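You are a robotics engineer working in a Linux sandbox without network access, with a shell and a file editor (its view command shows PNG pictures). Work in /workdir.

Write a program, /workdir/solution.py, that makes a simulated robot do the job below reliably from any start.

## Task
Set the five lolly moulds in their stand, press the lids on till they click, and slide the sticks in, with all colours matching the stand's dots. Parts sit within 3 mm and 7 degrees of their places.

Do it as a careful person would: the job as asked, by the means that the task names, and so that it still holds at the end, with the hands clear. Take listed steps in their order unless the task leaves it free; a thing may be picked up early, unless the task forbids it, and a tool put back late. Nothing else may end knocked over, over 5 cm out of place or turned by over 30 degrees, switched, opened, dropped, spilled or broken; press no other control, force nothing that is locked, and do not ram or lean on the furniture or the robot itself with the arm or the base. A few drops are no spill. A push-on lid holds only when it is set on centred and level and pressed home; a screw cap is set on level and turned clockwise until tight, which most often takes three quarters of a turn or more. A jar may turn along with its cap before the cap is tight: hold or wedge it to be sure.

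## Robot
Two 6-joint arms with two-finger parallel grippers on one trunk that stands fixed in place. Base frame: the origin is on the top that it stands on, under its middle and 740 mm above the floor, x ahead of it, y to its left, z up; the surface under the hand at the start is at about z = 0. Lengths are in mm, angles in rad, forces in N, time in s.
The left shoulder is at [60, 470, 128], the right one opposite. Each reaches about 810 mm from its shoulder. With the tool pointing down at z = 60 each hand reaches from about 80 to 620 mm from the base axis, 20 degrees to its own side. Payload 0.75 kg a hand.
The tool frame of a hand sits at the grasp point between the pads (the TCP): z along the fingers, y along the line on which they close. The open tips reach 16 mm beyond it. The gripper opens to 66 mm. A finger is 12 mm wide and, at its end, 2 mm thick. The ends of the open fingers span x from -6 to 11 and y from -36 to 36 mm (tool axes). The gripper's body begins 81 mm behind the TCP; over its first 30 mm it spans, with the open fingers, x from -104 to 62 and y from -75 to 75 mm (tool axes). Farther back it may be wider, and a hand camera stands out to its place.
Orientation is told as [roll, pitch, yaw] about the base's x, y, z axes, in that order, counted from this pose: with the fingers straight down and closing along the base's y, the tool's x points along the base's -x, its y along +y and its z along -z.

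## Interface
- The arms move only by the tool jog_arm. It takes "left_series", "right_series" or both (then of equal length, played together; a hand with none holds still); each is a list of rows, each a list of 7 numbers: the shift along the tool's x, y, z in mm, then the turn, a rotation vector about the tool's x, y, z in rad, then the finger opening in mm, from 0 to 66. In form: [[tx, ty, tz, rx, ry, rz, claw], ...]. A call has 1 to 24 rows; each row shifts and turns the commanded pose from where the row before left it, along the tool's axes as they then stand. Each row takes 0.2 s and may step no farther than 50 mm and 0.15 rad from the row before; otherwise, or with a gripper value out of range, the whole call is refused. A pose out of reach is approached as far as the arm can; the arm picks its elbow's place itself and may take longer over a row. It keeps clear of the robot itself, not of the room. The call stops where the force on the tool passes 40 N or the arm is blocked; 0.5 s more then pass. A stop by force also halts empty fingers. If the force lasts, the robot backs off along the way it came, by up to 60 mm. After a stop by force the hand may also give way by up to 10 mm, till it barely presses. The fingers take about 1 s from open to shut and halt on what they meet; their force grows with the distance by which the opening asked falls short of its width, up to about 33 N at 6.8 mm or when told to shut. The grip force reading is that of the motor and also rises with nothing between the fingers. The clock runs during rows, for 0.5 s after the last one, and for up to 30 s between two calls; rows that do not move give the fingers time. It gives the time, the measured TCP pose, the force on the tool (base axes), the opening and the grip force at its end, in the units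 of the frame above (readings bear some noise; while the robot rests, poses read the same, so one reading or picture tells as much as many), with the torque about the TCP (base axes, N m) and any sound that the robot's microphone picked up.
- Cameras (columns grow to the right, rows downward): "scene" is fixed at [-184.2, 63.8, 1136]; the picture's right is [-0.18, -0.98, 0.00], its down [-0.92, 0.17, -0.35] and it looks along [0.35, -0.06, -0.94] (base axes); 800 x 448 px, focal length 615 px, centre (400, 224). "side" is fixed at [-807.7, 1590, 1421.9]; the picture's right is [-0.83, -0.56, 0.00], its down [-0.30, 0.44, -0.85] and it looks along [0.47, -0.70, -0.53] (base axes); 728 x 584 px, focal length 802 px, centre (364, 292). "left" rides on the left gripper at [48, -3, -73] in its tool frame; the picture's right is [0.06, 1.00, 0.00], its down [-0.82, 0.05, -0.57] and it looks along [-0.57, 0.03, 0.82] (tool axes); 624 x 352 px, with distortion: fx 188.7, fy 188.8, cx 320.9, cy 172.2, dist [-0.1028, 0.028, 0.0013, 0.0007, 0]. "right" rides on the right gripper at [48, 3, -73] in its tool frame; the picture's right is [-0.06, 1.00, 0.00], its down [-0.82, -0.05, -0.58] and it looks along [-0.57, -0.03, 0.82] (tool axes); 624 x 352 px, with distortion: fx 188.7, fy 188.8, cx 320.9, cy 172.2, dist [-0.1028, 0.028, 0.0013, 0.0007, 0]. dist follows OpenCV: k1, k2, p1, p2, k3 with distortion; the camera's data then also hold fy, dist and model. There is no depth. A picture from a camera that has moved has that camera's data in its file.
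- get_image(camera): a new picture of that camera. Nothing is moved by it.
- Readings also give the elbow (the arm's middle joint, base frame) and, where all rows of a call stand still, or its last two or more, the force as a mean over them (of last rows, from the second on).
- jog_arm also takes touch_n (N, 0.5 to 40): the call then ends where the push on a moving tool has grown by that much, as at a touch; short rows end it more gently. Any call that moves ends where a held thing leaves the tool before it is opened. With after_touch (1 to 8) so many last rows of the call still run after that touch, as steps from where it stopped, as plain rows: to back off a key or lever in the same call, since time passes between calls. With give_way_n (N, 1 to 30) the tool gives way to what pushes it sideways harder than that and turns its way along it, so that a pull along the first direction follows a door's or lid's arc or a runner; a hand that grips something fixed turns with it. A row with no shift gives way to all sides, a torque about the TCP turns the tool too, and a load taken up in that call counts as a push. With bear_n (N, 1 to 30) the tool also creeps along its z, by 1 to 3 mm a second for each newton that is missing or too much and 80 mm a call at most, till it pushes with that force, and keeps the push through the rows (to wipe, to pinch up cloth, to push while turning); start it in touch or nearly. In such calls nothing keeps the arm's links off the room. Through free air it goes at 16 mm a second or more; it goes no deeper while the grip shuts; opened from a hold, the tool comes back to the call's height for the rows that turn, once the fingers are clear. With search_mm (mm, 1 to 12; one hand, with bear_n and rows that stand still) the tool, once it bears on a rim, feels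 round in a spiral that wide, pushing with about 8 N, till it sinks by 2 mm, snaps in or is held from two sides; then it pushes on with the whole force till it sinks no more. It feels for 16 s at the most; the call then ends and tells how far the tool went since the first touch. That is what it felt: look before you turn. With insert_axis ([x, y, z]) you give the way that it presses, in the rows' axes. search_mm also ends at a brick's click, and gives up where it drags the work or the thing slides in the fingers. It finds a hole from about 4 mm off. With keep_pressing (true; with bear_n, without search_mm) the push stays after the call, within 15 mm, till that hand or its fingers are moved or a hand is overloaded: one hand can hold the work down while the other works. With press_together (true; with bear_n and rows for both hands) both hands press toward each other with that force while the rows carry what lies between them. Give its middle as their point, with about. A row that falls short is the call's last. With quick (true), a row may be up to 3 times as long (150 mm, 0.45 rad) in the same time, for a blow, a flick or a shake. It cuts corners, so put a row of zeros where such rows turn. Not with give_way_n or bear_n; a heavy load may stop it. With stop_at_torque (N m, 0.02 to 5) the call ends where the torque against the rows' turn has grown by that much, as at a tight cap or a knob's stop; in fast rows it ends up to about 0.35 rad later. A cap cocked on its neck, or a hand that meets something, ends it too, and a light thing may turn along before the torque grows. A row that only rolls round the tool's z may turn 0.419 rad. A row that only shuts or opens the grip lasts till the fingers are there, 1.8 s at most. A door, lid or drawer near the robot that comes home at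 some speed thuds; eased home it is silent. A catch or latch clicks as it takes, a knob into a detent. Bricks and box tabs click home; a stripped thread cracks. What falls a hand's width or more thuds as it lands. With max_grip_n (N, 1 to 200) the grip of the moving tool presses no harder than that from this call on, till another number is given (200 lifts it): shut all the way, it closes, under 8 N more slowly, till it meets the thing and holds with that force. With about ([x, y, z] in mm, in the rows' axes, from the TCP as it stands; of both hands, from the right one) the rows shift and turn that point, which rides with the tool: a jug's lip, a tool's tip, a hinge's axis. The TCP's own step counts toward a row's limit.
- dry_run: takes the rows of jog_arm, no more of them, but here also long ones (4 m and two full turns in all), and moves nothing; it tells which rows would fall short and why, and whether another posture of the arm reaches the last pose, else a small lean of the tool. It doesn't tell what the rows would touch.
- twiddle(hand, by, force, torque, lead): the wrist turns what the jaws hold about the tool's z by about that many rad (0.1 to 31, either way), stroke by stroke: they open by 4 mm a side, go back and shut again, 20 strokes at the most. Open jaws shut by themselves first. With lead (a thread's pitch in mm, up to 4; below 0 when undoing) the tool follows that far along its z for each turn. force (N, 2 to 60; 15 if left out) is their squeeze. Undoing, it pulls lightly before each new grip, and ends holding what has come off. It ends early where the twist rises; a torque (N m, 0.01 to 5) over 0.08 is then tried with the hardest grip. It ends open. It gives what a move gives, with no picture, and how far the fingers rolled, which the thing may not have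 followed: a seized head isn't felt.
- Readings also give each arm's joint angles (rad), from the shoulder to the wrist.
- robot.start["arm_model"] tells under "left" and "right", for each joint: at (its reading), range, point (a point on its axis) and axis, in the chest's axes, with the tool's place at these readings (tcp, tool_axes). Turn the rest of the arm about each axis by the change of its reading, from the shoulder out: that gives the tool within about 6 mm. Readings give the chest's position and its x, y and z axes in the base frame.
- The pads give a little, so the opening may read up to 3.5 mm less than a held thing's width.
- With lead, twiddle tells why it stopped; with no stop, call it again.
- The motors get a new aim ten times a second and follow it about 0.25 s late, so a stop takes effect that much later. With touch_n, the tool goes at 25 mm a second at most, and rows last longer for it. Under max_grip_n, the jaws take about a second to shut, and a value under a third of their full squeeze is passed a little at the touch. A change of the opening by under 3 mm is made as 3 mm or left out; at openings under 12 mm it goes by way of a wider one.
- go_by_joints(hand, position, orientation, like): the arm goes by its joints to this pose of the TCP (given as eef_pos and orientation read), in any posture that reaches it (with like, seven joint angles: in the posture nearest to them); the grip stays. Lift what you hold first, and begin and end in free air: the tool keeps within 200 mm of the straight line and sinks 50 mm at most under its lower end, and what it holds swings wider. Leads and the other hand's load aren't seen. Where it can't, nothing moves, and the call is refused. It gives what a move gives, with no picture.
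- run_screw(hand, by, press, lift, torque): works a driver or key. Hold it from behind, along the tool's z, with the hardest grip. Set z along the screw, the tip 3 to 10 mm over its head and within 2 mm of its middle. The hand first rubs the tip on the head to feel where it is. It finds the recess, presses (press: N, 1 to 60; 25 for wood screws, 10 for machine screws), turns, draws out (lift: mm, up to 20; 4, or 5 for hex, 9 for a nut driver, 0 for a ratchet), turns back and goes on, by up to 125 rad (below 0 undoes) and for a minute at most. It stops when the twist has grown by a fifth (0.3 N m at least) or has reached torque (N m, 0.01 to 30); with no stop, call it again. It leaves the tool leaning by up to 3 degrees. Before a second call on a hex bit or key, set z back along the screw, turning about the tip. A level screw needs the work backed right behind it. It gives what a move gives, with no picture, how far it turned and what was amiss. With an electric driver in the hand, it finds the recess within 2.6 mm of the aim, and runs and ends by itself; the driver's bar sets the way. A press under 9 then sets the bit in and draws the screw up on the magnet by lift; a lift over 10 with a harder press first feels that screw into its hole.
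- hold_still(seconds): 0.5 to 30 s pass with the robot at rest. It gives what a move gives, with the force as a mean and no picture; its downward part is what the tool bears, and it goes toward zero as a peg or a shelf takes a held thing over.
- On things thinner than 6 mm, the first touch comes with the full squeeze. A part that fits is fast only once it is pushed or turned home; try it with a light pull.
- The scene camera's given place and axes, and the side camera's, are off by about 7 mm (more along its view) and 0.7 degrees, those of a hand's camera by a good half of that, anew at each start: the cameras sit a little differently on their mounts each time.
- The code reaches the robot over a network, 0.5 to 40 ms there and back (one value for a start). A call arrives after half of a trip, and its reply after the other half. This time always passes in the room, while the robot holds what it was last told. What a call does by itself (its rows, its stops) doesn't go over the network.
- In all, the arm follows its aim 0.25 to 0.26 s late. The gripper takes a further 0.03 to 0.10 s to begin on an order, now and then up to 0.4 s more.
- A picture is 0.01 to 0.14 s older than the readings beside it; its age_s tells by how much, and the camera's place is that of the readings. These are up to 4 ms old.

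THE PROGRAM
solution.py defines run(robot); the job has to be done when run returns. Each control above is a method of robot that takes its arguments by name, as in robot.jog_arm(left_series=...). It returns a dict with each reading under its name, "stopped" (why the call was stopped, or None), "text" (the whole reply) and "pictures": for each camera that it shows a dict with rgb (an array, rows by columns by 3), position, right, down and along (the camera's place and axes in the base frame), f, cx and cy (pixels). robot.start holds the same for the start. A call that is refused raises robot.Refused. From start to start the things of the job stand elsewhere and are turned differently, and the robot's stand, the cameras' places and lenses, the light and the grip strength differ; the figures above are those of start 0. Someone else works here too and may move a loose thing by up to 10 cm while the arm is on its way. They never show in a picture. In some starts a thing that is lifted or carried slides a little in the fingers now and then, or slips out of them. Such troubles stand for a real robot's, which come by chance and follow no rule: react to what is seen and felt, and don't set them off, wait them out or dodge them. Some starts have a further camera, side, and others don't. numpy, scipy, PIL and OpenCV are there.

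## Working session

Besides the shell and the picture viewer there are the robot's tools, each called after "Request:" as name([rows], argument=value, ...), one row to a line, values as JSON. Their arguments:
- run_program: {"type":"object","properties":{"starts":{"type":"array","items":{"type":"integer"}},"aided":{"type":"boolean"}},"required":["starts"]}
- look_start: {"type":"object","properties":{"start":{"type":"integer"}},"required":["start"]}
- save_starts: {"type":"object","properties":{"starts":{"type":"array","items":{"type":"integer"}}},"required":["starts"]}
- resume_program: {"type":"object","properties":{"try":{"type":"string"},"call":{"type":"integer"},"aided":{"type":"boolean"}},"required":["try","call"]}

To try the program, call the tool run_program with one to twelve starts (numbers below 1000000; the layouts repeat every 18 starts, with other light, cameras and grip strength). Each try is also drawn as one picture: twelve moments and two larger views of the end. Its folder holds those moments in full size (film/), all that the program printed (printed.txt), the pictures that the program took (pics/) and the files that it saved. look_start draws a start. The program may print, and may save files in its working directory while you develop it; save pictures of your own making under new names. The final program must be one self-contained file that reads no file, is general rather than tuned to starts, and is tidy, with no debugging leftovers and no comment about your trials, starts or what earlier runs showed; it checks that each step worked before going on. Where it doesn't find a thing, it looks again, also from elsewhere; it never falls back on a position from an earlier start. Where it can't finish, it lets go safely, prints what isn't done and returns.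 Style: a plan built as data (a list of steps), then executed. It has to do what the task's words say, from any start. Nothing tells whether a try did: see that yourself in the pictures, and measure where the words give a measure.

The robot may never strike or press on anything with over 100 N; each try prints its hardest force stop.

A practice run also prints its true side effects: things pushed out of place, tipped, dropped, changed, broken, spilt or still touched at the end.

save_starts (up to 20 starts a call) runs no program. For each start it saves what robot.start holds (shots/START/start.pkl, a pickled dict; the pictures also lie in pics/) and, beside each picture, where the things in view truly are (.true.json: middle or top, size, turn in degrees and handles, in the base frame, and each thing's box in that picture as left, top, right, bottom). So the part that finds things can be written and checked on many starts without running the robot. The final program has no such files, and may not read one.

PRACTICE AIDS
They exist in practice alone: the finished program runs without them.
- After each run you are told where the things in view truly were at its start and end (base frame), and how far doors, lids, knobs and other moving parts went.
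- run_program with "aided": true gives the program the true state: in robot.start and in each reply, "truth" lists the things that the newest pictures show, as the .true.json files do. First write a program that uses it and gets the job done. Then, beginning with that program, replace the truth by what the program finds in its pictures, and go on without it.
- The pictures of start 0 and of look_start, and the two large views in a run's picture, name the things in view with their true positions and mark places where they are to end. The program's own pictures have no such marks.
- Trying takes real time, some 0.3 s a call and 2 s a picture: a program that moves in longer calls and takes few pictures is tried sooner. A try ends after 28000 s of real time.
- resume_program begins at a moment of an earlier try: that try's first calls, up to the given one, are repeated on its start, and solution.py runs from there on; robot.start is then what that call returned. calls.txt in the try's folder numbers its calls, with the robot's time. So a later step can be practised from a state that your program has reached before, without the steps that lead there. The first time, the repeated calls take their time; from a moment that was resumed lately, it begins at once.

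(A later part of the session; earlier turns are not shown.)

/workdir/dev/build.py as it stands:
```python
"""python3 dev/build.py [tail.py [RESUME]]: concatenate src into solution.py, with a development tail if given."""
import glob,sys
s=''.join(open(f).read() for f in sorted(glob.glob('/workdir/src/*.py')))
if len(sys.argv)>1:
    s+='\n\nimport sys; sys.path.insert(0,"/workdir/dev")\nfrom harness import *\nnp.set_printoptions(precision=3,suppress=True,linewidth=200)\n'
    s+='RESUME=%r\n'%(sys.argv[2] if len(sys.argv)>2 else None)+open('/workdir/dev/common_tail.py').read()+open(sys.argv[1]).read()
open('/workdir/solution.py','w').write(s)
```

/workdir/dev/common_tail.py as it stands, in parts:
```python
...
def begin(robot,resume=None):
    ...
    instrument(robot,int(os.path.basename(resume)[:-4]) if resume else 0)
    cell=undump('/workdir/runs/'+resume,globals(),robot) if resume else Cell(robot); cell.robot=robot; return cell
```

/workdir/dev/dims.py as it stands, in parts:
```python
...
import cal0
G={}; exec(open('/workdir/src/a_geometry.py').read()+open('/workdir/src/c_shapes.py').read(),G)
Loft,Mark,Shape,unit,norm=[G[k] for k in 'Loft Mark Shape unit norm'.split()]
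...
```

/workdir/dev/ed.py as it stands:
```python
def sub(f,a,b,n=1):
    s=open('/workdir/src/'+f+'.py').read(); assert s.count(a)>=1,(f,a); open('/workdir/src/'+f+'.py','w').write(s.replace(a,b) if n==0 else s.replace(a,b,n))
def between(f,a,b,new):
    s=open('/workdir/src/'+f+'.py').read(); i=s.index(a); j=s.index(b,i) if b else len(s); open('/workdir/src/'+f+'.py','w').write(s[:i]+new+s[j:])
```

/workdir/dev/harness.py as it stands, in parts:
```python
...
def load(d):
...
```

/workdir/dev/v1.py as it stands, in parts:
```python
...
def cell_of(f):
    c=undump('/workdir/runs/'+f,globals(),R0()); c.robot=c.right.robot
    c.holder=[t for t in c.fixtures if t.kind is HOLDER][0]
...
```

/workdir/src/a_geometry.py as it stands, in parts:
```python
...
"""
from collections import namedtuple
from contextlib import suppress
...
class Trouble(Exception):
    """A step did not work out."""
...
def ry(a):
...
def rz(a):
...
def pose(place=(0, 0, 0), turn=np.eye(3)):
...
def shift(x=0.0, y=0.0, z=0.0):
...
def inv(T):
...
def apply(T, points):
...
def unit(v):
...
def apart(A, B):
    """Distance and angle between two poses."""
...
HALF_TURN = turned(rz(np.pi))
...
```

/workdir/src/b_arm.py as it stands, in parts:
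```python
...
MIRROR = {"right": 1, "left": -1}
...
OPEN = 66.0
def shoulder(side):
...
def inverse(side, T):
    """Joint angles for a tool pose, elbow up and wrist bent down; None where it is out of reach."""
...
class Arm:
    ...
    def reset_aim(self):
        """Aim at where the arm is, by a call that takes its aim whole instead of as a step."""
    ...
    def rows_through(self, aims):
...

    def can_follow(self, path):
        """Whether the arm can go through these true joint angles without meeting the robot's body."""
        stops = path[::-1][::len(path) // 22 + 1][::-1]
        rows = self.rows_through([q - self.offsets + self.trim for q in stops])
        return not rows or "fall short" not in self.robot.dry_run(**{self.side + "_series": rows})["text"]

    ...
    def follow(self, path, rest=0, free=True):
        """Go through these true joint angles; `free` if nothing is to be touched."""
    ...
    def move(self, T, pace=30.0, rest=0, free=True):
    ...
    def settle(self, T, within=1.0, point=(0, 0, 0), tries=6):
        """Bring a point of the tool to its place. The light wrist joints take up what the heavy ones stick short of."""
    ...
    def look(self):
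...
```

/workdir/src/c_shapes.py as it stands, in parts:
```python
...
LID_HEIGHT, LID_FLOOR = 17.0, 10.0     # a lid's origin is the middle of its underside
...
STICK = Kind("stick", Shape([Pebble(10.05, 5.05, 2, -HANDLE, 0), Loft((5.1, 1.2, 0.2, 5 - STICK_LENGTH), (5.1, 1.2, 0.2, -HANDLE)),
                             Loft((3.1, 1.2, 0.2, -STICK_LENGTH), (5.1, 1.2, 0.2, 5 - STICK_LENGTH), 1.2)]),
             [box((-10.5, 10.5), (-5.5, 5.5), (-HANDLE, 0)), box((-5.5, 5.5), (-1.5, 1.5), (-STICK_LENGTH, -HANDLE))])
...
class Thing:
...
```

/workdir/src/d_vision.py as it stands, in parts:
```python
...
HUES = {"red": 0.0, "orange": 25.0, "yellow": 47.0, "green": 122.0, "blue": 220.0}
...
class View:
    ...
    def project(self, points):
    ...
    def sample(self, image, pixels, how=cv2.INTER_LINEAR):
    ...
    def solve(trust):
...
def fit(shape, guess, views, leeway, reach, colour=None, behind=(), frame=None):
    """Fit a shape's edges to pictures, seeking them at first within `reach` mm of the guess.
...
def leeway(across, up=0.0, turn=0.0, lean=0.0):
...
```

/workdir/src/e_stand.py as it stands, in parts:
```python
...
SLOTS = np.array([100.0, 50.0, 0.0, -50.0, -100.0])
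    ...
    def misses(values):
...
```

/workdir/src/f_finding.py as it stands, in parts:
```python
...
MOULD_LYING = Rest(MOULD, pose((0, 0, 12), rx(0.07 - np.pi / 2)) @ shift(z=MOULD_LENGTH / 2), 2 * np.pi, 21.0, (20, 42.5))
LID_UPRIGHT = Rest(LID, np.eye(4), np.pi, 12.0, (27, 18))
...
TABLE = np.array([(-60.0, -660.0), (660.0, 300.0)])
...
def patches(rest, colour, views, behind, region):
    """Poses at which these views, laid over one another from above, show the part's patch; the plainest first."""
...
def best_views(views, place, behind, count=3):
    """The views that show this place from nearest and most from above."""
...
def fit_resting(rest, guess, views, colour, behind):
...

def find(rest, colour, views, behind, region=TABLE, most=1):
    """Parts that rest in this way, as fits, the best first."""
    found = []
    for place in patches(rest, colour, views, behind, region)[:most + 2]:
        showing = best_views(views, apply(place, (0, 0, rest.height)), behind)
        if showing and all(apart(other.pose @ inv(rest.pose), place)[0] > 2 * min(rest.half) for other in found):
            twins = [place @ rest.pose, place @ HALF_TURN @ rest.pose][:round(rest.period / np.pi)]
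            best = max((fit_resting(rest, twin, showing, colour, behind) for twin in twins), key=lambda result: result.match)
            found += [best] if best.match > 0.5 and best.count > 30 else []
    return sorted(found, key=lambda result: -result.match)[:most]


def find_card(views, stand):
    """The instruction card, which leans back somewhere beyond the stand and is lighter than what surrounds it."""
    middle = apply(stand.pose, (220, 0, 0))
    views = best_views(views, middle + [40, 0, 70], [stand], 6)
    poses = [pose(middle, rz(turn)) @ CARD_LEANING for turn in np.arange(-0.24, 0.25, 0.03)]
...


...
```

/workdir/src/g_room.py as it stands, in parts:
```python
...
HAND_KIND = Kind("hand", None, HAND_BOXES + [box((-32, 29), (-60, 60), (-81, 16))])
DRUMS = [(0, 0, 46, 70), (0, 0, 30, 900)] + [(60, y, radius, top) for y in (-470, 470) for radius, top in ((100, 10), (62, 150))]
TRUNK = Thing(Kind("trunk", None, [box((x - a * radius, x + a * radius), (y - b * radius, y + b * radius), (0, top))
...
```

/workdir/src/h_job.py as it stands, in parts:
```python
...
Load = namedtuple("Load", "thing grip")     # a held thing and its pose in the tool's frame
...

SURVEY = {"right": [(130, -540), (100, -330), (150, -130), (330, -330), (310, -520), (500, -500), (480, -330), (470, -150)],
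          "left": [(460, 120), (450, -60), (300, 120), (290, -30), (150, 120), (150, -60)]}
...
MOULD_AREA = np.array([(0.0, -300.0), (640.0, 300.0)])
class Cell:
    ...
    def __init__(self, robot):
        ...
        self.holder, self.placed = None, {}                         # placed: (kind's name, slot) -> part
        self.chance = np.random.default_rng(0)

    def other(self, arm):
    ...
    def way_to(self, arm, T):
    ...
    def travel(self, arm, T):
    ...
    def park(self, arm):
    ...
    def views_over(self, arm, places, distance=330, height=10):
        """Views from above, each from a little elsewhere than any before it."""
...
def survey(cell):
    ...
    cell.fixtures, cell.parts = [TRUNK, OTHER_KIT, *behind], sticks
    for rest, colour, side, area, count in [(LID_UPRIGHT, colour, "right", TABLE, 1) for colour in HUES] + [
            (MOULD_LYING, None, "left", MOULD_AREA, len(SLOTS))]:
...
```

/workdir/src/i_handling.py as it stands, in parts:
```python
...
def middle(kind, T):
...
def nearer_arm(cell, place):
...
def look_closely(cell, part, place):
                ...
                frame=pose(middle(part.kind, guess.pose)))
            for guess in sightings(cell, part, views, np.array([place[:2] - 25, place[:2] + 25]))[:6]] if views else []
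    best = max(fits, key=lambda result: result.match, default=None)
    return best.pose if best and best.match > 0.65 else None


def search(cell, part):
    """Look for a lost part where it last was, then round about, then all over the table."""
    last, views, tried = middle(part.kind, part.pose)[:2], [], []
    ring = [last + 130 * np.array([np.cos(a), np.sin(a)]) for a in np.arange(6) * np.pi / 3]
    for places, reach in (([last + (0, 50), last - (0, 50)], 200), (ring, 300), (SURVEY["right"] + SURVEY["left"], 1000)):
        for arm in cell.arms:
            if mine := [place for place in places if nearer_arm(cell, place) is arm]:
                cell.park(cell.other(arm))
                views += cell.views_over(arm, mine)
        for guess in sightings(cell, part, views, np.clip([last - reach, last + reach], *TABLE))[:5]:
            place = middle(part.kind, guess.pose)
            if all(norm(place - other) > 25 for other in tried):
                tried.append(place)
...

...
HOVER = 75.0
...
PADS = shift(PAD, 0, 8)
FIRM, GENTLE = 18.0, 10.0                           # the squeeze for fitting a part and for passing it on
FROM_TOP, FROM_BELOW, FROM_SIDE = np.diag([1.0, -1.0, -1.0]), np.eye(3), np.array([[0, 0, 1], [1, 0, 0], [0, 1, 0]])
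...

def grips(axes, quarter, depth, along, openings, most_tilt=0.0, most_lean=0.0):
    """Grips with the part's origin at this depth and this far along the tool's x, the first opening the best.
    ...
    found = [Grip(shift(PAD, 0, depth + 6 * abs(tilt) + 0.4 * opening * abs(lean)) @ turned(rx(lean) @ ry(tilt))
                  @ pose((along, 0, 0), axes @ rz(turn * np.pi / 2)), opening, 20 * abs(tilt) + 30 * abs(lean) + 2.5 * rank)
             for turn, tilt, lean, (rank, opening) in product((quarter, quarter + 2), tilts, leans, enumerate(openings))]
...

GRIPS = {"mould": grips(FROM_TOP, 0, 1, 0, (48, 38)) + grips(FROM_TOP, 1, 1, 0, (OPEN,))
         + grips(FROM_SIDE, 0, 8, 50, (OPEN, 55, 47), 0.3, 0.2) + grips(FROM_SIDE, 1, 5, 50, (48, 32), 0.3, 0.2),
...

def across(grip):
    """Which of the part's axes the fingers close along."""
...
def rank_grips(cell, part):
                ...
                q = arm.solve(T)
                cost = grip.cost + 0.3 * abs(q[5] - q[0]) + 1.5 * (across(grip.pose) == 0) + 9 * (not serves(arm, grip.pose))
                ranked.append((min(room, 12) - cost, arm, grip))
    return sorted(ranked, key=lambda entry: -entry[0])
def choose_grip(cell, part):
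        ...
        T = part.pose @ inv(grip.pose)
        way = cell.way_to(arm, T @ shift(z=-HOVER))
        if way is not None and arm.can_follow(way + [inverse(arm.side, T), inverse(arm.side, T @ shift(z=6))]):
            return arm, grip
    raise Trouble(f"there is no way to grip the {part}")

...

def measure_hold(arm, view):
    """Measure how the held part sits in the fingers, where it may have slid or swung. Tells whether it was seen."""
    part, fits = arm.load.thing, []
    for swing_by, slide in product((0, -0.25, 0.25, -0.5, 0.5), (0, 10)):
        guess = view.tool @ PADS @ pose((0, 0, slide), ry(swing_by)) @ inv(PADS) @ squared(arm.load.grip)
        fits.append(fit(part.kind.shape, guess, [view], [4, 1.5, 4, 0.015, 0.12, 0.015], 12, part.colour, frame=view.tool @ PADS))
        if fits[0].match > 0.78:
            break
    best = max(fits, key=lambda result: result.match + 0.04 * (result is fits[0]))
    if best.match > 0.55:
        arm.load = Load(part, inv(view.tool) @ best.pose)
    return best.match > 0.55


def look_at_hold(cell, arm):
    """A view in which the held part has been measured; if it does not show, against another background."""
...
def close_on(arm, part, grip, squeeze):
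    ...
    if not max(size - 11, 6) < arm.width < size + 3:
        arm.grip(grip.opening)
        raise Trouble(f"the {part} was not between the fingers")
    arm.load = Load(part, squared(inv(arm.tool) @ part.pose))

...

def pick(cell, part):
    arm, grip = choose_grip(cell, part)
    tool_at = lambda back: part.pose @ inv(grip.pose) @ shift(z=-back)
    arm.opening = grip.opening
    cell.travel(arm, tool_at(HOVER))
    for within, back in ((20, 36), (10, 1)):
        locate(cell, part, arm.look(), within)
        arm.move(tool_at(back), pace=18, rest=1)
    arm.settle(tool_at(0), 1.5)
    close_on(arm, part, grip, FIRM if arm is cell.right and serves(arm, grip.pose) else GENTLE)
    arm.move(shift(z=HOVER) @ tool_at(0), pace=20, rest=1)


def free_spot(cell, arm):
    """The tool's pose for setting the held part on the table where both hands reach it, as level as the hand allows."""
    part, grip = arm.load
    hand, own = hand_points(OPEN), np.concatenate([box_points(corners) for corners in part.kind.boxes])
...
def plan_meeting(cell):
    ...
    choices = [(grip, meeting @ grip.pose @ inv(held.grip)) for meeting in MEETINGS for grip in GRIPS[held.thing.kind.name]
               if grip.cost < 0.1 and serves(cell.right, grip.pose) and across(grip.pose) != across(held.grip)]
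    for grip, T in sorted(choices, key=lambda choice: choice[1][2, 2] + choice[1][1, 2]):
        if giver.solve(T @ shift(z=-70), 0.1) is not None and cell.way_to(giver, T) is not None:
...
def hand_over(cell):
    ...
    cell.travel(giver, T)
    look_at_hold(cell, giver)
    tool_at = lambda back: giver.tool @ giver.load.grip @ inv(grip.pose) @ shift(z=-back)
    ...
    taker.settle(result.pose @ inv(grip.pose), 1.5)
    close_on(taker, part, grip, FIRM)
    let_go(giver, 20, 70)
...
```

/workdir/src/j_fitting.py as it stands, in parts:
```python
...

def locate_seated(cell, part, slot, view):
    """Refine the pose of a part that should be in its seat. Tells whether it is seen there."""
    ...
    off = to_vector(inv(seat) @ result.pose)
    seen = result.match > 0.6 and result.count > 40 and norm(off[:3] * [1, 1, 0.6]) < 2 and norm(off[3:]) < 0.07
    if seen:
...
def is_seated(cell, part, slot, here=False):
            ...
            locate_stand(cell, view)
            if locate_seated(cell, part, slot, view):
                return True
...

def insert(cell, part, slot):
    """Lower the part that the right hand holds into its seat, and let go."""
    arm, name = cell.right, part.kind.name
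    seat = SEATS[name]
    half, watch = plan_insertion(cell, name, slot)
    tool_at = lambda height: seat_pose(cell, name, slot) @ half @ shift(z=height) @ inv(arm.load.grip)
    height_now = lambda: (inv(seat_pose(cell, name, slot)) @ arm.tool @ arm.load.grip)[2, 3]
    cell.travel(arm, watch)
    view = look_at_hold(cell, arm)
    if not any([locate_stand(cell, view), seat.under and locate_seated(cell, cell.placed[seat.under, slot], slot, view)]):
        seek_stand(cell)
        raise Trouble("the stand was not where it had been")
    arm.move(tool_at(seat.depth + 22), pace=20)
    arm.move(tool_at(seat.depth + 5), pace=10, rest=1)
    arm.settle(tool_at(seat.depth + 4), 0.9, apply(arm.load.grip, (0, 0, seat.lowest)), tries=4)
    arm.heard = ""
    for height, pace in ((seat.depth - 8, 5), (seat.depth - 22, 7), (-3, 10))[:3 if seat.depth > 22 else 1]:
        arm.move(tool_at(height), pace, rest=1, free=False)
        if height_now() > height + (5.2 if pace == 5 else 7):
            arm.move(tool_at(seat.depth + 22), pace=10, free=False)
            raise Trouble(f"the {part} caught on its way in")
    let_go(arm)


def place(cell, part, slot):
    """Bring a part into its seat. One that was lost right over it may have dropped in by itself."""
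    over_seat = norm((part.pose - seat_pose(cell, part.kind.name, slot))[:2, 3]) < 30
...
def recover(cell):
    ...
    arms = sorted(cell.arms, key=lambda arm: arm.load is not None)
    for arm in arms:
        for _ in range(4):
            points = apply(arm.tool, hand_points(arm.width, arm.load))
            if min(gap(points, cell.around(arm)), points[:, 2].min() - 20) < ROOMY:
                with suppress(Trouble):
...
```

```bash
cd /workdir && cat > /tmp/e4.py <<'EOF'
exec(open('/workdir/dev/ed.py').read())
between('f_finding','def find(rest','def find_card','''def find(rest, colour, views, behind, region=TABLE, most=1):
    """Parts that rest in this way, as fits, the best first. The hands differ a little on places, so each looks alone."""
    fits, found = [], []
    for own in filter(None, ([view for view in views if view.side == side] for side in MIRROR)):
        for place in patches(rest, colour, own, behind, region)[:most + 2]:
            showing = best_views(own, apply(place, (0, 0, rest.height)), behind)
            twins = [place @ rest.pose, place @ HALF_TURN @ rest.pose][:round(rest.period / np.pi)]
            fits += [fit_resting(rest, twin, showing, colour, behind) for twin in twins if showing]
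    for result in sorted(fits, key=lambda result: -result.match):
        place = result.pose @ inv(rest.pose)
        if result.match > 0.52 and result.count > 30 and all(apart(other.pose @ inv(rest.pose), place)[0] > 2 * min(rest.half) for other in found):
            found.append(result)
    return found[:most]


''')
between('h_job','    for rest, colour, side, area, count',None,'''    wanted = [(LID_UPRIGHT, colour, views["right"], TABLE, 1) for colour in HUES]
    for rest, colour, showing, area, count in wanted + [(MOULD_LYING, None, views["right"] + views["left"], MOULD_AREA, len(SLOTS))]:
        found = find(rest, colour, showing, behind + sticks, area, count)
        cell.parts = cell.parts + [Thing(rest.kind, result.pose, colour) for result in found]
        cell.parts += [Thing(rest.kind, shift(*area.mean(0)), colour, lost=True) for _ in range(count - len(found))]
''')
sub('h_job','"right": [(130, -540), (100, -330)','"right": [(30, -610), (170, -520), (100, -330)')
sub('h_job','''        self.chance = np.random.default_rng(0)
''','''        self.misses = Counter()                                     # (part, id of a grip) -> how often that went wrong
        self.chance = np.random.default_rng(0)
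''')
sub('a_geometry','import namedtuple','import Counter, namedtuple')
sub('g_room','((100, 10), (62, 150))','((100, 10), (74, 162))')
between('b_arm','    def can_follow','        rows = self.rows_through([q','''    def can_follow(self, path, then=()):
        """Whether the arm can go along these true joint angles, and `then` to each of some more, without meeting the robot's body."""
        stops = [*path[::-1][::len(path) // (23 - len(then)) + 1][::-1], *then]
''')
between('i_handling','''        way = cell.way_to(arm, T @ shift(z=-HOVER))''','    raise Trouble(f"there is no way to grip','''        inward = pose(10 * unit((shoulder(arm.side) - T[:3, 3]) * [1, 1, 0]))
        descent = [inverse(arm.side, inward @ T @ shift(z=z)) for z in (-75, -60, -45, -30, -15, 0, 8)]
        way = cell.way_to(arm, T @ shift(z=-HOVER))
        if way is not None and arm.can_follow(way, descent):
            return arm, grip, way
''')
sub('i_handling','''                cost = grip.cost + 0.3 * abs(q[5] - q[0]) + 1.5 * (across(grip.pose) == 0) + 9 * (not serves(arm, grip.pose))
''','''                cost = grip.cost + 0.3 * abs(q[5] - q[0]) + 9 * (not serves(arm, grip.pose)) + 6 * cell.misses[part, id(grip)]
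''')
sub('i_handling','most_tilt=0.0, most_lean=0.0):','most_tilt=0.0, most_lean=0.0, cost=0.0):')
sub('i_handling','opening, 20 * abs(tilt)','opening, cost + 20 * abs(tilt)')
between('i_handling','GRIPS = {','def across','''GRIPS = {"mould": [*grips(FROM_TOP, 0, 1, 0, (48, 38)), *grips(FROM_TOP, 1, 1, 0, (OPEN,), cost=1.5),
                   *grips(FROM_SIDE, 0, 8, 50, (OPEN, 55, 47), 0.3, 0.2, 1.5), *grips(FROM_SIDE, 1, 5, 50, (48, 32), 0.3, 0.2)],
         "lid": [*grips(FROM_TOP, 0, 19, 0, (54, 44), 0.45, 0.2), *grips(FROM_TOP, 1, 19, 0, (OPEN, 61), 0.45, 0.16, 1.5),
                 *grips(FROM_BELOW, 0, 2, 0, (54, 44), 0.45), *grips(FROM_BELOW, 1, 2, 0, (OPEN, 61), 0.45, cost=1.5),
                 *grips(FROM_SIDE, 0, 8, -LID_HEIGHT / 2, (OPEN, 61), 0.3)],
         "stick": [*grips(FROM_TOP, 0, -4, 0, (24, 19)), *grips(FROM_TOP, 1, -4, 0, (38,), cost=8),
                   *grips(FROM_SIDE, 0, 12.5, 36, (40, 28), 0.3, 0.1), *grips(FROM_SIDE, 1, 8, 36, (30, 20), 0.3, 0.2)]}


''')
sub('i_handling','if grip.cost < 0.1 and serves(cell.right, grip.pose) and across','if grip.pose[2, 2] < -0.999 and across')
sub('i_handling','choice[1][2, 2] + choice[1][1, 2])','choice[1][2, 2] + choice[1][1, 2] + 0.01 * choice[0].cost)')
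between('i_handling','def pick(','def free_spot','''def pick(cell, part):
    arm, grip, way = choose_grip(cell, part)
    tool_at = lambda back: part.pose @ inv(grip.pose) @ shift(z=-back)
    cell.misses[part, id(grip)] += 1
    arm.opening = grip.opening
    arm.follow(way, rest=1)
    for within, back in ((20, 36), (10, 1)):
        locate(cell, part, arm.look(), within)
        arm.move(tool_at(back), pace=18, rest=1)
    arm.settle(tool_at(0), 1.5)
    close_on(arm, part, grip, FIRM if arm is cell.right and serves(arm, grip.pose) else GENTLE)
    arm.move(shift(z=HOVER) @ tool_at(0), pace=20, rest=1)
    cell.misses[part, id(grip)] -= 1


''')
sub('i_handling','''        arm.grip(grip.opening)
        raise Trouble(f"the {part} was not between''','''        arm.grip(grip.opening)
        part.lost = part.lost or arm.width < 5
        raise Trouble(f"the {part} was not between''') if 0 else 0
between('i_handling','def measure_hold','def look_at_hold','''def measure_hold(arm, view):
    """Measure how the held part sits in the fingers, where it may have slid or swung. Tells whether it was seen."""
    part, expected, fits = arm.load.thing, squared(arm.load.grip), []
    for swing_by, slide in product((0, -0.25, 0.25, -0.5, 0.5), (0, 10)):
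        guess = view.tool @ PADS @ pose((0, 0, slide), ry(swing_by)) @ inv(PADS) @ expected
        fits.append(fit(part.kind.shape, guess, [view], [4, 1.5, 4, 0.015, 0.12, 0.015], 12, part.colour, frame=view.tool @ PADS))
        if fits[0].match > 0.78:
            break
    best = max(fits, key=lambda result: result.match - np.dot(apart(view.tool @ expected, result.pose), (0.006, 0.2)))
    if best.match > 0.58:
        arm.load = Load(part, inv(view.tool) @ best.pose)
    return best.match > 0.58


''')
between('i_handling','    look_at_hold(cell, giver)','    close_on(taker','''    measure_hold(giver, giver.look())
    part.pose = giver.tool @ giver.load.grip
    tool_at = lambda back: found @ inv(grip.pose) @ shift(z=-back)
    found, taker.opening = part.pose, grip.opening
    cell.travel(taker, tool_at(85))
    taker.move(tool_at(42), pace=20, rest=1)
    view, fits = taker.look(), []
    for aside in ((0, 0), (14, 0), (-14, 0), (0, 14), (0, -14)):
        fits.append(fit(part.kind.shape, found @ shift(*aside), [view], leeway(5, 5, 0.03, 0.04), 16, part.colour))
        if fits[0].match > 0.72:
            break
    found, match, _ = max(fits, key=lambda result: result.match)
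    if match < 0.6:
        raise Trouble(f"the {part} is not seen in the other hand")
    taker.move(tool_at(26), pace=15)
    taker.move(tool_at(0), pace=15, rest=1)
    taker.settle(tool_at(0), 1.5)
    part.pose = found
''')
between('i_handling','def search(','        for guess in sightings','''def search(cell, part):
    """Look for a lost part where it last was, with the one hand and the other, then round about, then all over the table."""
    last, views, tried = middle(part.kind, part.pose)[:2], [], []
    beside, near = [last + (0, 50), last - (0, 50)], nearer_arm(cell, last)
    ring = [last + 130 * np.array([np.cos(a), np.sin(a)]) for a in np.arange(6) * np.pi / 3]
    for reach, tour in ((200, [(near, beside)]), (250, [(cell.other(near), beside)]),
                        (300, [(arm, [place for place in ring if nearer_arm(cell, place) is arm]) for arm in cell.arms]),
                        (1000, [(arm, SURVEY[arm.side]) for arm in cell.arms])):
        for arm, places in tour:
            cell.park(cell.other(arm))
            views += cell.views_over(arm, places)
''')
sub('i_handling','''    best = max(fits, key=lambda result: result.match, default=None)
    return best.pose if best and best.match > 0.65 else None
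''','''    for result in sorted(fits, key=lambda result: -result.match):
        strengths = [view.sample(view.strength, view.project([middle(part.kind, result.pose)])) for view in views]
        if result.match > 0.65 and (part.colour or np.median(strengths) < 0.2):
            return result.pose
    return None
''')
sub('j_fitting','def locate_seated(cell, part, slot, view):','def locate_seated(cell, part, slot, view, within=2.0):')
sub('j_fitting','[1, 1, 0.6]) < 2 and','[1, 1, 0.6]) < within and')
sub('j_fitting','if locate_seated(cell, part, slot, view):','if locate_seated(cell, part, slot, view, 4.0 if part.kind is STICK else 2.4):')
between('j_fitting','def insert(','def place(','''def insert(cell, part, slot):
    """Lower the part that the right hand holds into its seat. Tells whether it went in; if not, it is lifted off again."""
    arm, name = cell.right, part.kind.name
    seat = SEATS[name]
    half, watch = plan_insertion(cell, name, slot)
    tool_at = lambda height: seat_pose(cell, name, slot) @ half @ shift(z=height) @ inv(arm.load.grip)
    height_now = lambda: (inv(seat_pose(cell, name, slot)) @ arm.tool @ arm.load.grip)[2, 3]
    cell.travel(arm, watch)
    view = look_at_hold(cell, arm)
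    if not any([locate_stand(cell, view), seat.under and locate_seated(cell, cell.placed[seat.under, slot], slot, view)]):
        seek_stand(cell)
        return False
    arm.move(tool_at(seat.depth + 22), pace=20)
    arm.move(tool_at(seat.depth + 5), pace=10, rest=1)
    arm.settle(tool_at(seat.depth + 4), 0.9, apply(arm.load.grip, (0, 0, seat.lowest)), tries=4)
    arm.heard = ""
    stages = [(seat.depth - 8, 5, 5.2), (seat.depth - 22, 7, 7), (-3, 10, 7)]       # height, pace, by how much it may trail
    for height, pace, trail in stages if seat.depth > 22 else stages[:1]:
        arm.move(tool_at(height), pace, rest=1, free=False)
        if height_now() > height + trail:
            arm.move(tool_at(seat.depth + 22), pace=10, free=False)
            return False
    return True


''')
sub('j_fitting','''        insert(cell, part, slot)
''','''        if not any(insert(cell, part, slot) for _ in range(3)):
            raise Trouble(f"the {part} does not go into its seat")
        let_go(cell.right)
''')
sub('j_fitting','''    for arm in arms:
        cell.park(arm)
        arm.reset_aim()
''','''    for arm in arms + arms[:1]:
        with suppress(Trouble):
            cell.park(arm)
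            arm.reset_aim()
''')
EOF
python3 /tmp/e4.py && sed -i 's/c.robot=c.right.robot/c.robot=c.right.robot; c.misses=Counter()/' dev/v1.py && sed -i "s/cell.robot=robot; return cell/cell.robot=robot; cell.misses=Counter(); return cell/" dev/common_tail.py && python3 dev/v2.py 020_start22 | cut -c1-150; cat > /tmp/x.py <<'EOF'
exec(open('/workdir/dev/v1.py').read().split("if __name__")[0])
c=cell_of('020_start33/ck/98.pkl')
lid=[p for p in c.parts if p.lost][0]; lid.lost=False
for k,xy,a in ((15,(1,-589),-96),(15,(18,-339),-165),(4,(204,-502),-166),(0,(201,-474),0)):
    lid.pose=pose((*xy,0),rz(np.radians(a+90)))
    for m,arm,g in rank_grips(c,lid)[:4]:
        T=lid.pose@inv(g.pose); print(xy,round(m,1),across(g.pose),g.opening,round(g.cost,1),T[:3,2],arm.solve(T))
for p in c.parts:
    if p.kind is STICK: print([(round(m,1),across(g.pose),g.opening) for m,arm,g in rank_grips(c,p)[:3]])
EOF
python3 /tmp/x.py
```

```text
020_start22 left 6 ['0.77/4', '0.70/5', '0.67/2', '0.67/0', '0.67/4'] 2.5
020_start22 right 8 ['0.96/8', '0.90/4', '0.84/7', '0.77/5', '0.70/4'] 1.8
(1, -589) 4.0 0 66.0 7.5 [ 0.031  0.294 -0.955] [-1.911 -0.2    2.615 -0.081  1.02  -0.183]
(1, -589) 2.2 0 66.0 9.3 [ 0.174  0.13  -0.976] [-2.146 -0.292  2.66   0.09   0.981 -0.517]
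(1, -589) 1.6 0 66.0 9.9 [ 0.11   0.285 -0.952] [-1.995 -0.187  2.596 -0.019  1.043 -0.295]
(1, -589) 1.6 0 66.0 9.9 [-0.049  0.301 -0.952] [-1.822 -0.214  2.623 -0.143  1.023 -0.066]
(18, -339) 4.8 1 54 3.0 [ 0.039 -0.144 -0.989] [ 1.871 -0.312  2.684  0.007  0.92   0.034]
(18, -339) 2.3 1 54 6.0 [-0.058 -0.169 -0.984] [ 1.744 -0.314  2.68   0.107  0.936 -0.152]
(18, -339) 1.8 1 54 6.0 [ 0.076 -0.285 -0.955] [ 1.865 -0.175  2.59   0.011  1.026  0.025]
(18, -339) -0.0 1 54 6.0 [ 0.135 -0.118 -0.984] [ 1.997 -0.307  2.675 -0.092  0.941  0.217]
(204, -502) 7.8 1 54 3.0 [-0.036  0.145 -0.989] [-0.414 -0.339  2.705  0.155  0.873  0.807]
(204, -502) 7.4 0 66.0 4.5 [-0.145 -0.036 -0.989] [-0.129 -0.287  2.662 -0.069  0.907 -0.327]
(204, -502) 6.1 1 44 5.5 [-0.036  0.145 -0.989] [-0.414 -0.339  2.705  0.155  0.873  0.807]
(204, -502) 5.7 1 54 6.0 [-0.071  0.287 -0.955] [-0.55  -0.234  2.648  0.256  0.96   0.605]
(201, -474) 7.5 0 66.0 4.5 [-0.149 -0.    -0.989] [-0.023 -0.299  2.673 -0.004  0.918 -0.02 ]
(201, -474) 5.5 1 54 6.0 [-0.199 -0.    -0.98 ] [-0.003 -0.278  2.645 -0.001  0.975 -1.573]
(201, -474) 5.5 1 54 6.0 [-0.199  0.    -0.98 ] [-0.04  -0.277  2.644 -0.01   0.975  1.537]
(201, -474) 5.1 0 66.0 6.9 [-0.149  0.08  -0.986] [-0.122 -0.299  2.666  0.076  0.935 -0.166]
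[(np.float64(6.0), np.int64(1), 24), (np.float64(5.6), np.int64(1), 19), (np.float64(5.3), np.int64(1), 24)]
[(np.float64(6.0), np.int64(1), 24), (np.float64(5.6), np.int64(1), 19), (np.float64(5.3), np.int64(1), 24)]
[(np.float64(6.0), np.int64(1), 24), (np.float64(5.6), np.int64(1), 19), (np.float64(5.3), np.int64(1), 24)]
[(np.float64(6.0), np.int64(1), 24), (np.float64(5.6), np.int64(1), 19), (np.float64(5.3), np.int64(1), 24)]
[(np.float64(6.0), np.int64(1), 24), (np.float64(5.6), np.int64(1), 19), (np.float64(5.3), np.int64(1), 24)]
```

```bash
cd /workdir && python3 dev/build.py dev/tail_run.py
```

```text
(no output)
```

Request:
run_program(starts=[22,33,19,21])

```text
start 22: the program ran to its end; ended at 194 s after 172 calls; force stops 0; side effects: lolly mould2 is still touched; picture: runs/021_start22/film.png
truly, at the start (base frame, mm): lolly mould middle [183.0, -15.0, 12.0], turned 80.0 degrees; lolly stick middle [455.0, -494.0, 58.0], turned -75.0 degrees; lolly mould middle [282.0, -12.0, 12.0], turned 95.0 degrees; lolly stick middle [428.0, -396.0, 58.0], turned -75.0 degrees; lolly mould middle [479.0, -124.0, 12.0], turned 104.0 degrees; lolly stick middle [463.0, -527.0, 58.0], turned -75.0 degrees; lolly mould middle [274.0, 151.0, 12.0], turned 66.0 degrees; lolly stick middle [446.0, -461.0, 58.0], turned -75.0 degrees; lolly mould middle [491.0, 136.0, 12.0], turned 102.0 degrees; lolly stick middle [437.0, -429.0, 58.0], turned -75.0 degrees; mould lid middle [471.0, -329.0, 9.0], turned 160.0 degrees; mould lid middle [204.0, -502.0, 9.0], turned -166.0 degrees; mould lid middle [210.0, -373.0, 9.0], turned 124.0 degrees; mould lid middle [298.0, -459.0, 9.0], turned -124.0 degrees; mould lid middle [235.0, -259.0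, 9.0], turned 127.0 degrees; bottle crate middle [330.0, 560.0, 33.0], turned -90.0 degrees
truly, at the end (base frame, mm): lolly mould middle [183.0, -15.0, 12.0], turned 80.0 degrees; lolly stick middle [455.0, -494.0, 58.0], turned -75.0 degrees; lolly mould middle [282.0, -12.0, 12.0], turned 95.0 degrees; lolly stick middle [428.0, -396.0, 58.0], turned -75.0 degrees; lolly mould middle [281.0, -407.0, 292.0], turned 52.0 degrees; lolly stick middle [463.0, -527.0, 58.0], turned -75.0 degrees; lolly mould middle [274.0, 151.0, 12.0], turned 66.0 degrees; lolly stick middle [446.0, -461.0, 58.0], turned -75.0 degrees; lolly mould middle [491.0, 136.0, 12.0], turned 102.0 degrees; lolly stick middle [437.0, -429.0, 58.0], turned -75.0 degrees; mould lid middle [471.0, -329.0, 9.0], turned 160.0 degrees; mould lid middle [204.0, -502.0, 9.0], turned -166.0 degrees; mould lid middle [210.0, -373.0, 9.0], turned 124.0 degrees; mould lid middle [298.0, -459.0, 9.0], turned -124.0 degrees; mould lid middle [235.0, -259.0, 9.0], turned 127.0 degrees; bottle cap middle [250.0, 328.0, 8.0], turned -90.0 degrees
set mould 1 in the stand: there is no free spot for the mould
set mould 1 in the stand: there is no free spot for the mould
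set mould 1 in the stand: there is no free spot for the mould
set mould 1 in the stand: there is no free spot for the mould
put the part down: there is no free spot for the mould
set mould 1 in the stand: there is no free spot for the mould
set mould 1 in the stand: there is no free spot for the mould
set mould 1 in the stand: there is no free spot for the mould
set mould 1 in the stand: there is no free spot for the mould
put the part down: there is no free spot for the mould
NOT DONE set mould 1 in the stand

start 33: the program ran to its end; ended at 843 s after 690 calls; force stops 1, the hardest at 59 N; side effects: none; picture: runs/021_start33/film.png
truly, at the start (base frame, mm): lolly mould middle [207.0, -154.0, 12.0], turned 84.0 degrees; lolly stick middle [427.0, -549.0, 58.0], turned -71.0 degrees; lolly mould middle [306.0, -47.0, 12.0], turned 91.0 degrees; lolly stick middle [394.0, -452.0, 58.0], turned -71.0 degrees; lolly mould middle [432.0, -124.0, 12.0], turned 85.0 degrees; lolly stick middle [439.0, -581.0, 58.0], turned -71.0 degrees; lolly mould middle [229.0, 73.0, 12.0], turned 112.0 degrees; lolly stick middle [416.0, -517.0, 58.0], turned -71.0 degrees; lolly mould middle [382.0, 42.0, 12.0], turned 111.0 degrees; lolly stick middle [405.0, -485.0, 58.0], turned -71.0 degrees; mould lid middle [195.0, -296.0, 9.0], turned -119.0 degrees; mould lid middle [399.0, -323.0, 9.0], turned -155.0 degrees; mould lid middle [18.0, -339.0, 9.0], turned -165.0 degrees; mould lid middle [273.0, -552.0, 9.0], turned 178.0 degrees; mould lid middle [1.0, -589.0, 9.0], turned -96.0 degrees; ice block middle [420.0, 510.0, 44.0], turned -90.0 degrees
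truly, at the end (base frame, mm): lolly mould middle [306.0, -165.0, 57.0], turned 89.0 degrees; lolly stick middle [306.0, -165.0, 98.0], turned -91.0 degrees; lolly mould middle [306.0, -264.0, 57.0], turned 90.0 degrees; lolly stick middle [305.0, -215.0, 98.0], turned -91.0 degrees; lolly mould middle [305.0, -215.0, 57.0], turned 90.0 degrees; lolly stick middle [306.0, -264.0, 98.0], turned -90.0 degrees; lolly mould middle [306.0, -365.0, 57.0], turned 90.0 degrees; lolly stick middle [306.0, -315.0, 99.0], turned -91.0 degrees; lolly mould middle [306.0, -315.0, 57.0], turned 90.0 degrees; lolly stick middle [306.0, -366.0, 98.0], turned -91.0 degrees; mould lid middle [306.0, -165.0, 103.0], turned -91.0 degrees; mould lid middle [305.0, -215.0, 103.0], turned -90.0 degrees; mould lid middle [306.0, -264.0, 103.0], turned 90.0 degrees; mould lid middle [306.0, -315.0, 104.0], turned 90.0 degrees; mould lid middle [306.0, -365.0, 103.0], turned -90.0 degrees; short divider middle [349.0, 275.0, 35.0], turned -90.0 degrees
set mould 1 in the stand: stopped in row 5 (right hand): the held thing left the tool
set mould 1 in the stand: the mould left the fingers
set lid 5 on its mould: stopped in row 4 (right hand): the force on the tool passed its limit at 59 N (the readings are from after the stop)
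ALL DONE

start 19: the program ran to its end; ended at 710 s after 590 calls; force stops 0; side effects: none; picture: runs/021_start19/film.png
truly, at the start (base frame, mm): lolly mould middle [113.0, -11.0, 12.0], turned 102.0 degrees; lolly stick middle [442.0, -526.0, 58.0], turned -92.0 degrees; lolly mould middle [301.0, -6.0, 12.0], turned 97.0 degrees; lolly stick middle [445.0, -424.0, 58.0], turned -92.0 degrees; lolly mould middle [416.0, 24.0, 12.0], turned 110.0 degrees; lolly stick middle [441.0, -559.0, 58.0], turned -92.0 degrees; lolly mould middle [242.0, 122.0, 12.0], turned 54.0 degrees; lolly stick middle [443.0, -492.0, 58.0], turned -92.0 degrees; lolly mould middle [357.0, 137.0, 12.0], turned 116.0 degrees; lolly stick middle [444.0, -458.0, 58.0], turned -92.0 degrees; mould lid middle [184.0, -184.0, 9.0], turned -67.0 degrees; mould lid middle [411.0, -301.0, 9.0], turned 139.0 degrees; mould lid middle [428.0, -150.0, 9.0], turned -109.0 degrees; mould lid middle [363.0, -496.0, 9.0], turned 137.0 degrees; mould lid middle [262.0, -496.0, 9.0], turned 142.0 degrees; ice block middle [420.0, 560.0, 44.0], turned -90.0 degrees
truly, at the end (base frame, mm): lolly mould middle [306.0, -115.0, 57.0], turned 90.0 degrees; lolly stick middle [306.0, -115.0, 98.0], turned -90.0 degrees; lolly mould middle [305.0, -166.0, 57.0], turned 90.0 degrees; lolly stick middle [306.0, -166.0, 98.0], turned -90.0 degrees; lolly mould middle [306.0, -214.0, 57.0], turned 90.0 degrees; lolly stick middle [306.0, -215.0, 98.0], turned -90.0 degrees; lolly mould middle [306.0, -266.0, 57.0], turned 90.0 degrees; lolly stick middle [306.0, -266.0, 98.0], turned -90.0 degrees; lolly mould middle [305.0, -316.0, 57.0], turned 90.0 degrees; lolly stick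 middle [305.0, -316.0, 98.0], turned -91.0 degrees; mould lid middle [306.0, -115.0, 103.0], turned 90.0 degrees; mould lid middle [305.0, -166.0, 103.0], turned 90.0 degrees; mould lid middle [306.0, -214.0, 103.0], turned -90.0 degrees; mould lid middle [306.0, -266.0, 103.0], turned -90.0 degrees; mould lid middle [305.0, -316.0, 103.0], turned 90.0 degrees; short divider middle [349.0, 325.0, 35.0], turned -90.0 degrees
ALL DONE

start 21: the program ran to its end; ended at 734 s after 610 calls; force stops 0; side effects: none; picture: runs/021_start21/film.png
truly, at the start (base frame, mm): lolly mould middle [173.0, -82.0, 12.0], turned 125.0 degrees; lolly stick middle [390.0, -456.0, 58.0], turned -92.0 degrees; lolly mould middle [295.0, 46.0, 12.0], turned 110.0 degrees; lolly stick middle [393.0, -354.0, 58.0], turned -92.0 degrees; lolly mould middle [418.0, -30.0, 12.0], turned 77.0 degrees; lolly stick middle [389.0, -490.0, 58.0], turned -92.0 degrees; lolly mould middle [199.0, 115.0, 12.0], turned 74.0 degrees; lolly stick middle [391.0, -422.0, 58.0], turned -92.0 degrees; lolly mould middle [412.0, 113.0, 12.0], turned 121.0 degrees; lolly stick middle [392.0, -388.0, 58.0], turned -92.0 degrees; mould lid middle [555.0, -455.0, 9.0], turned 39.0 degrees; mould lid middle [406.0, -276.0, 9.0], turned 82.0 degrees; mould lid middle [274.0, -435.0, 9.0], turned 93.0 degrees; mould lid middle [237.0, -502.0, 9.0], turned 15.0 degrees; mould lid middle [72.0, -220.0, 9.0], turned 26.0 degrees; short divider middle [385.0, 375.0, 35.0], turned -90.0 degrees
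truly, at the end (base frame, mm): lolly mould middle [306.0, -164.0, 57.0], turned 90.0 degrees; lolly stick middle [306.0, -65.0, 98.0], turned -90.0 degrees; lolly mould middle [305.0, -116.0, 57.0], turned 90.0 degrees; lolly stick middle [305.0, -115.0, 98.0], turned -89.0 degrees; lolly mould middle [306.0, -65.0, 57.0], turned 90.0 degrees; lolly stick middle [306.0, -164.0, 98.0], turned -90.0 degrees; lolly mould middle [306.0, -214.0, 57.0], turned 90.0 degrees; lolly stick middle [306.0, -214.0, 98.0], turned -89.0 degrees; lolly mould middle [305.0, -264.0, 57.0], turned 90.0 degrees; lolly stick middle [305.0, -264.0, 98.0], turned -91.0 degrees; mould lid middle [306.0, -65.0, 103.0], turned 90.0 degrees; mould lid middle [305.0, -116.0, 103.0], turned -90.0 degrees; mould lid middle [306.0, -164.0, 103.0], turned -90.0 degrees; mould lid middle [306.0, -214.0, 103.0], turned -90.0 degrees; mould lid middle [305.0, -264.0, 103.0], turned 90.0 degrees; short divider middle [349.0, 375.0, 35.0], turned -90.0 degrees
ALL DONE
```

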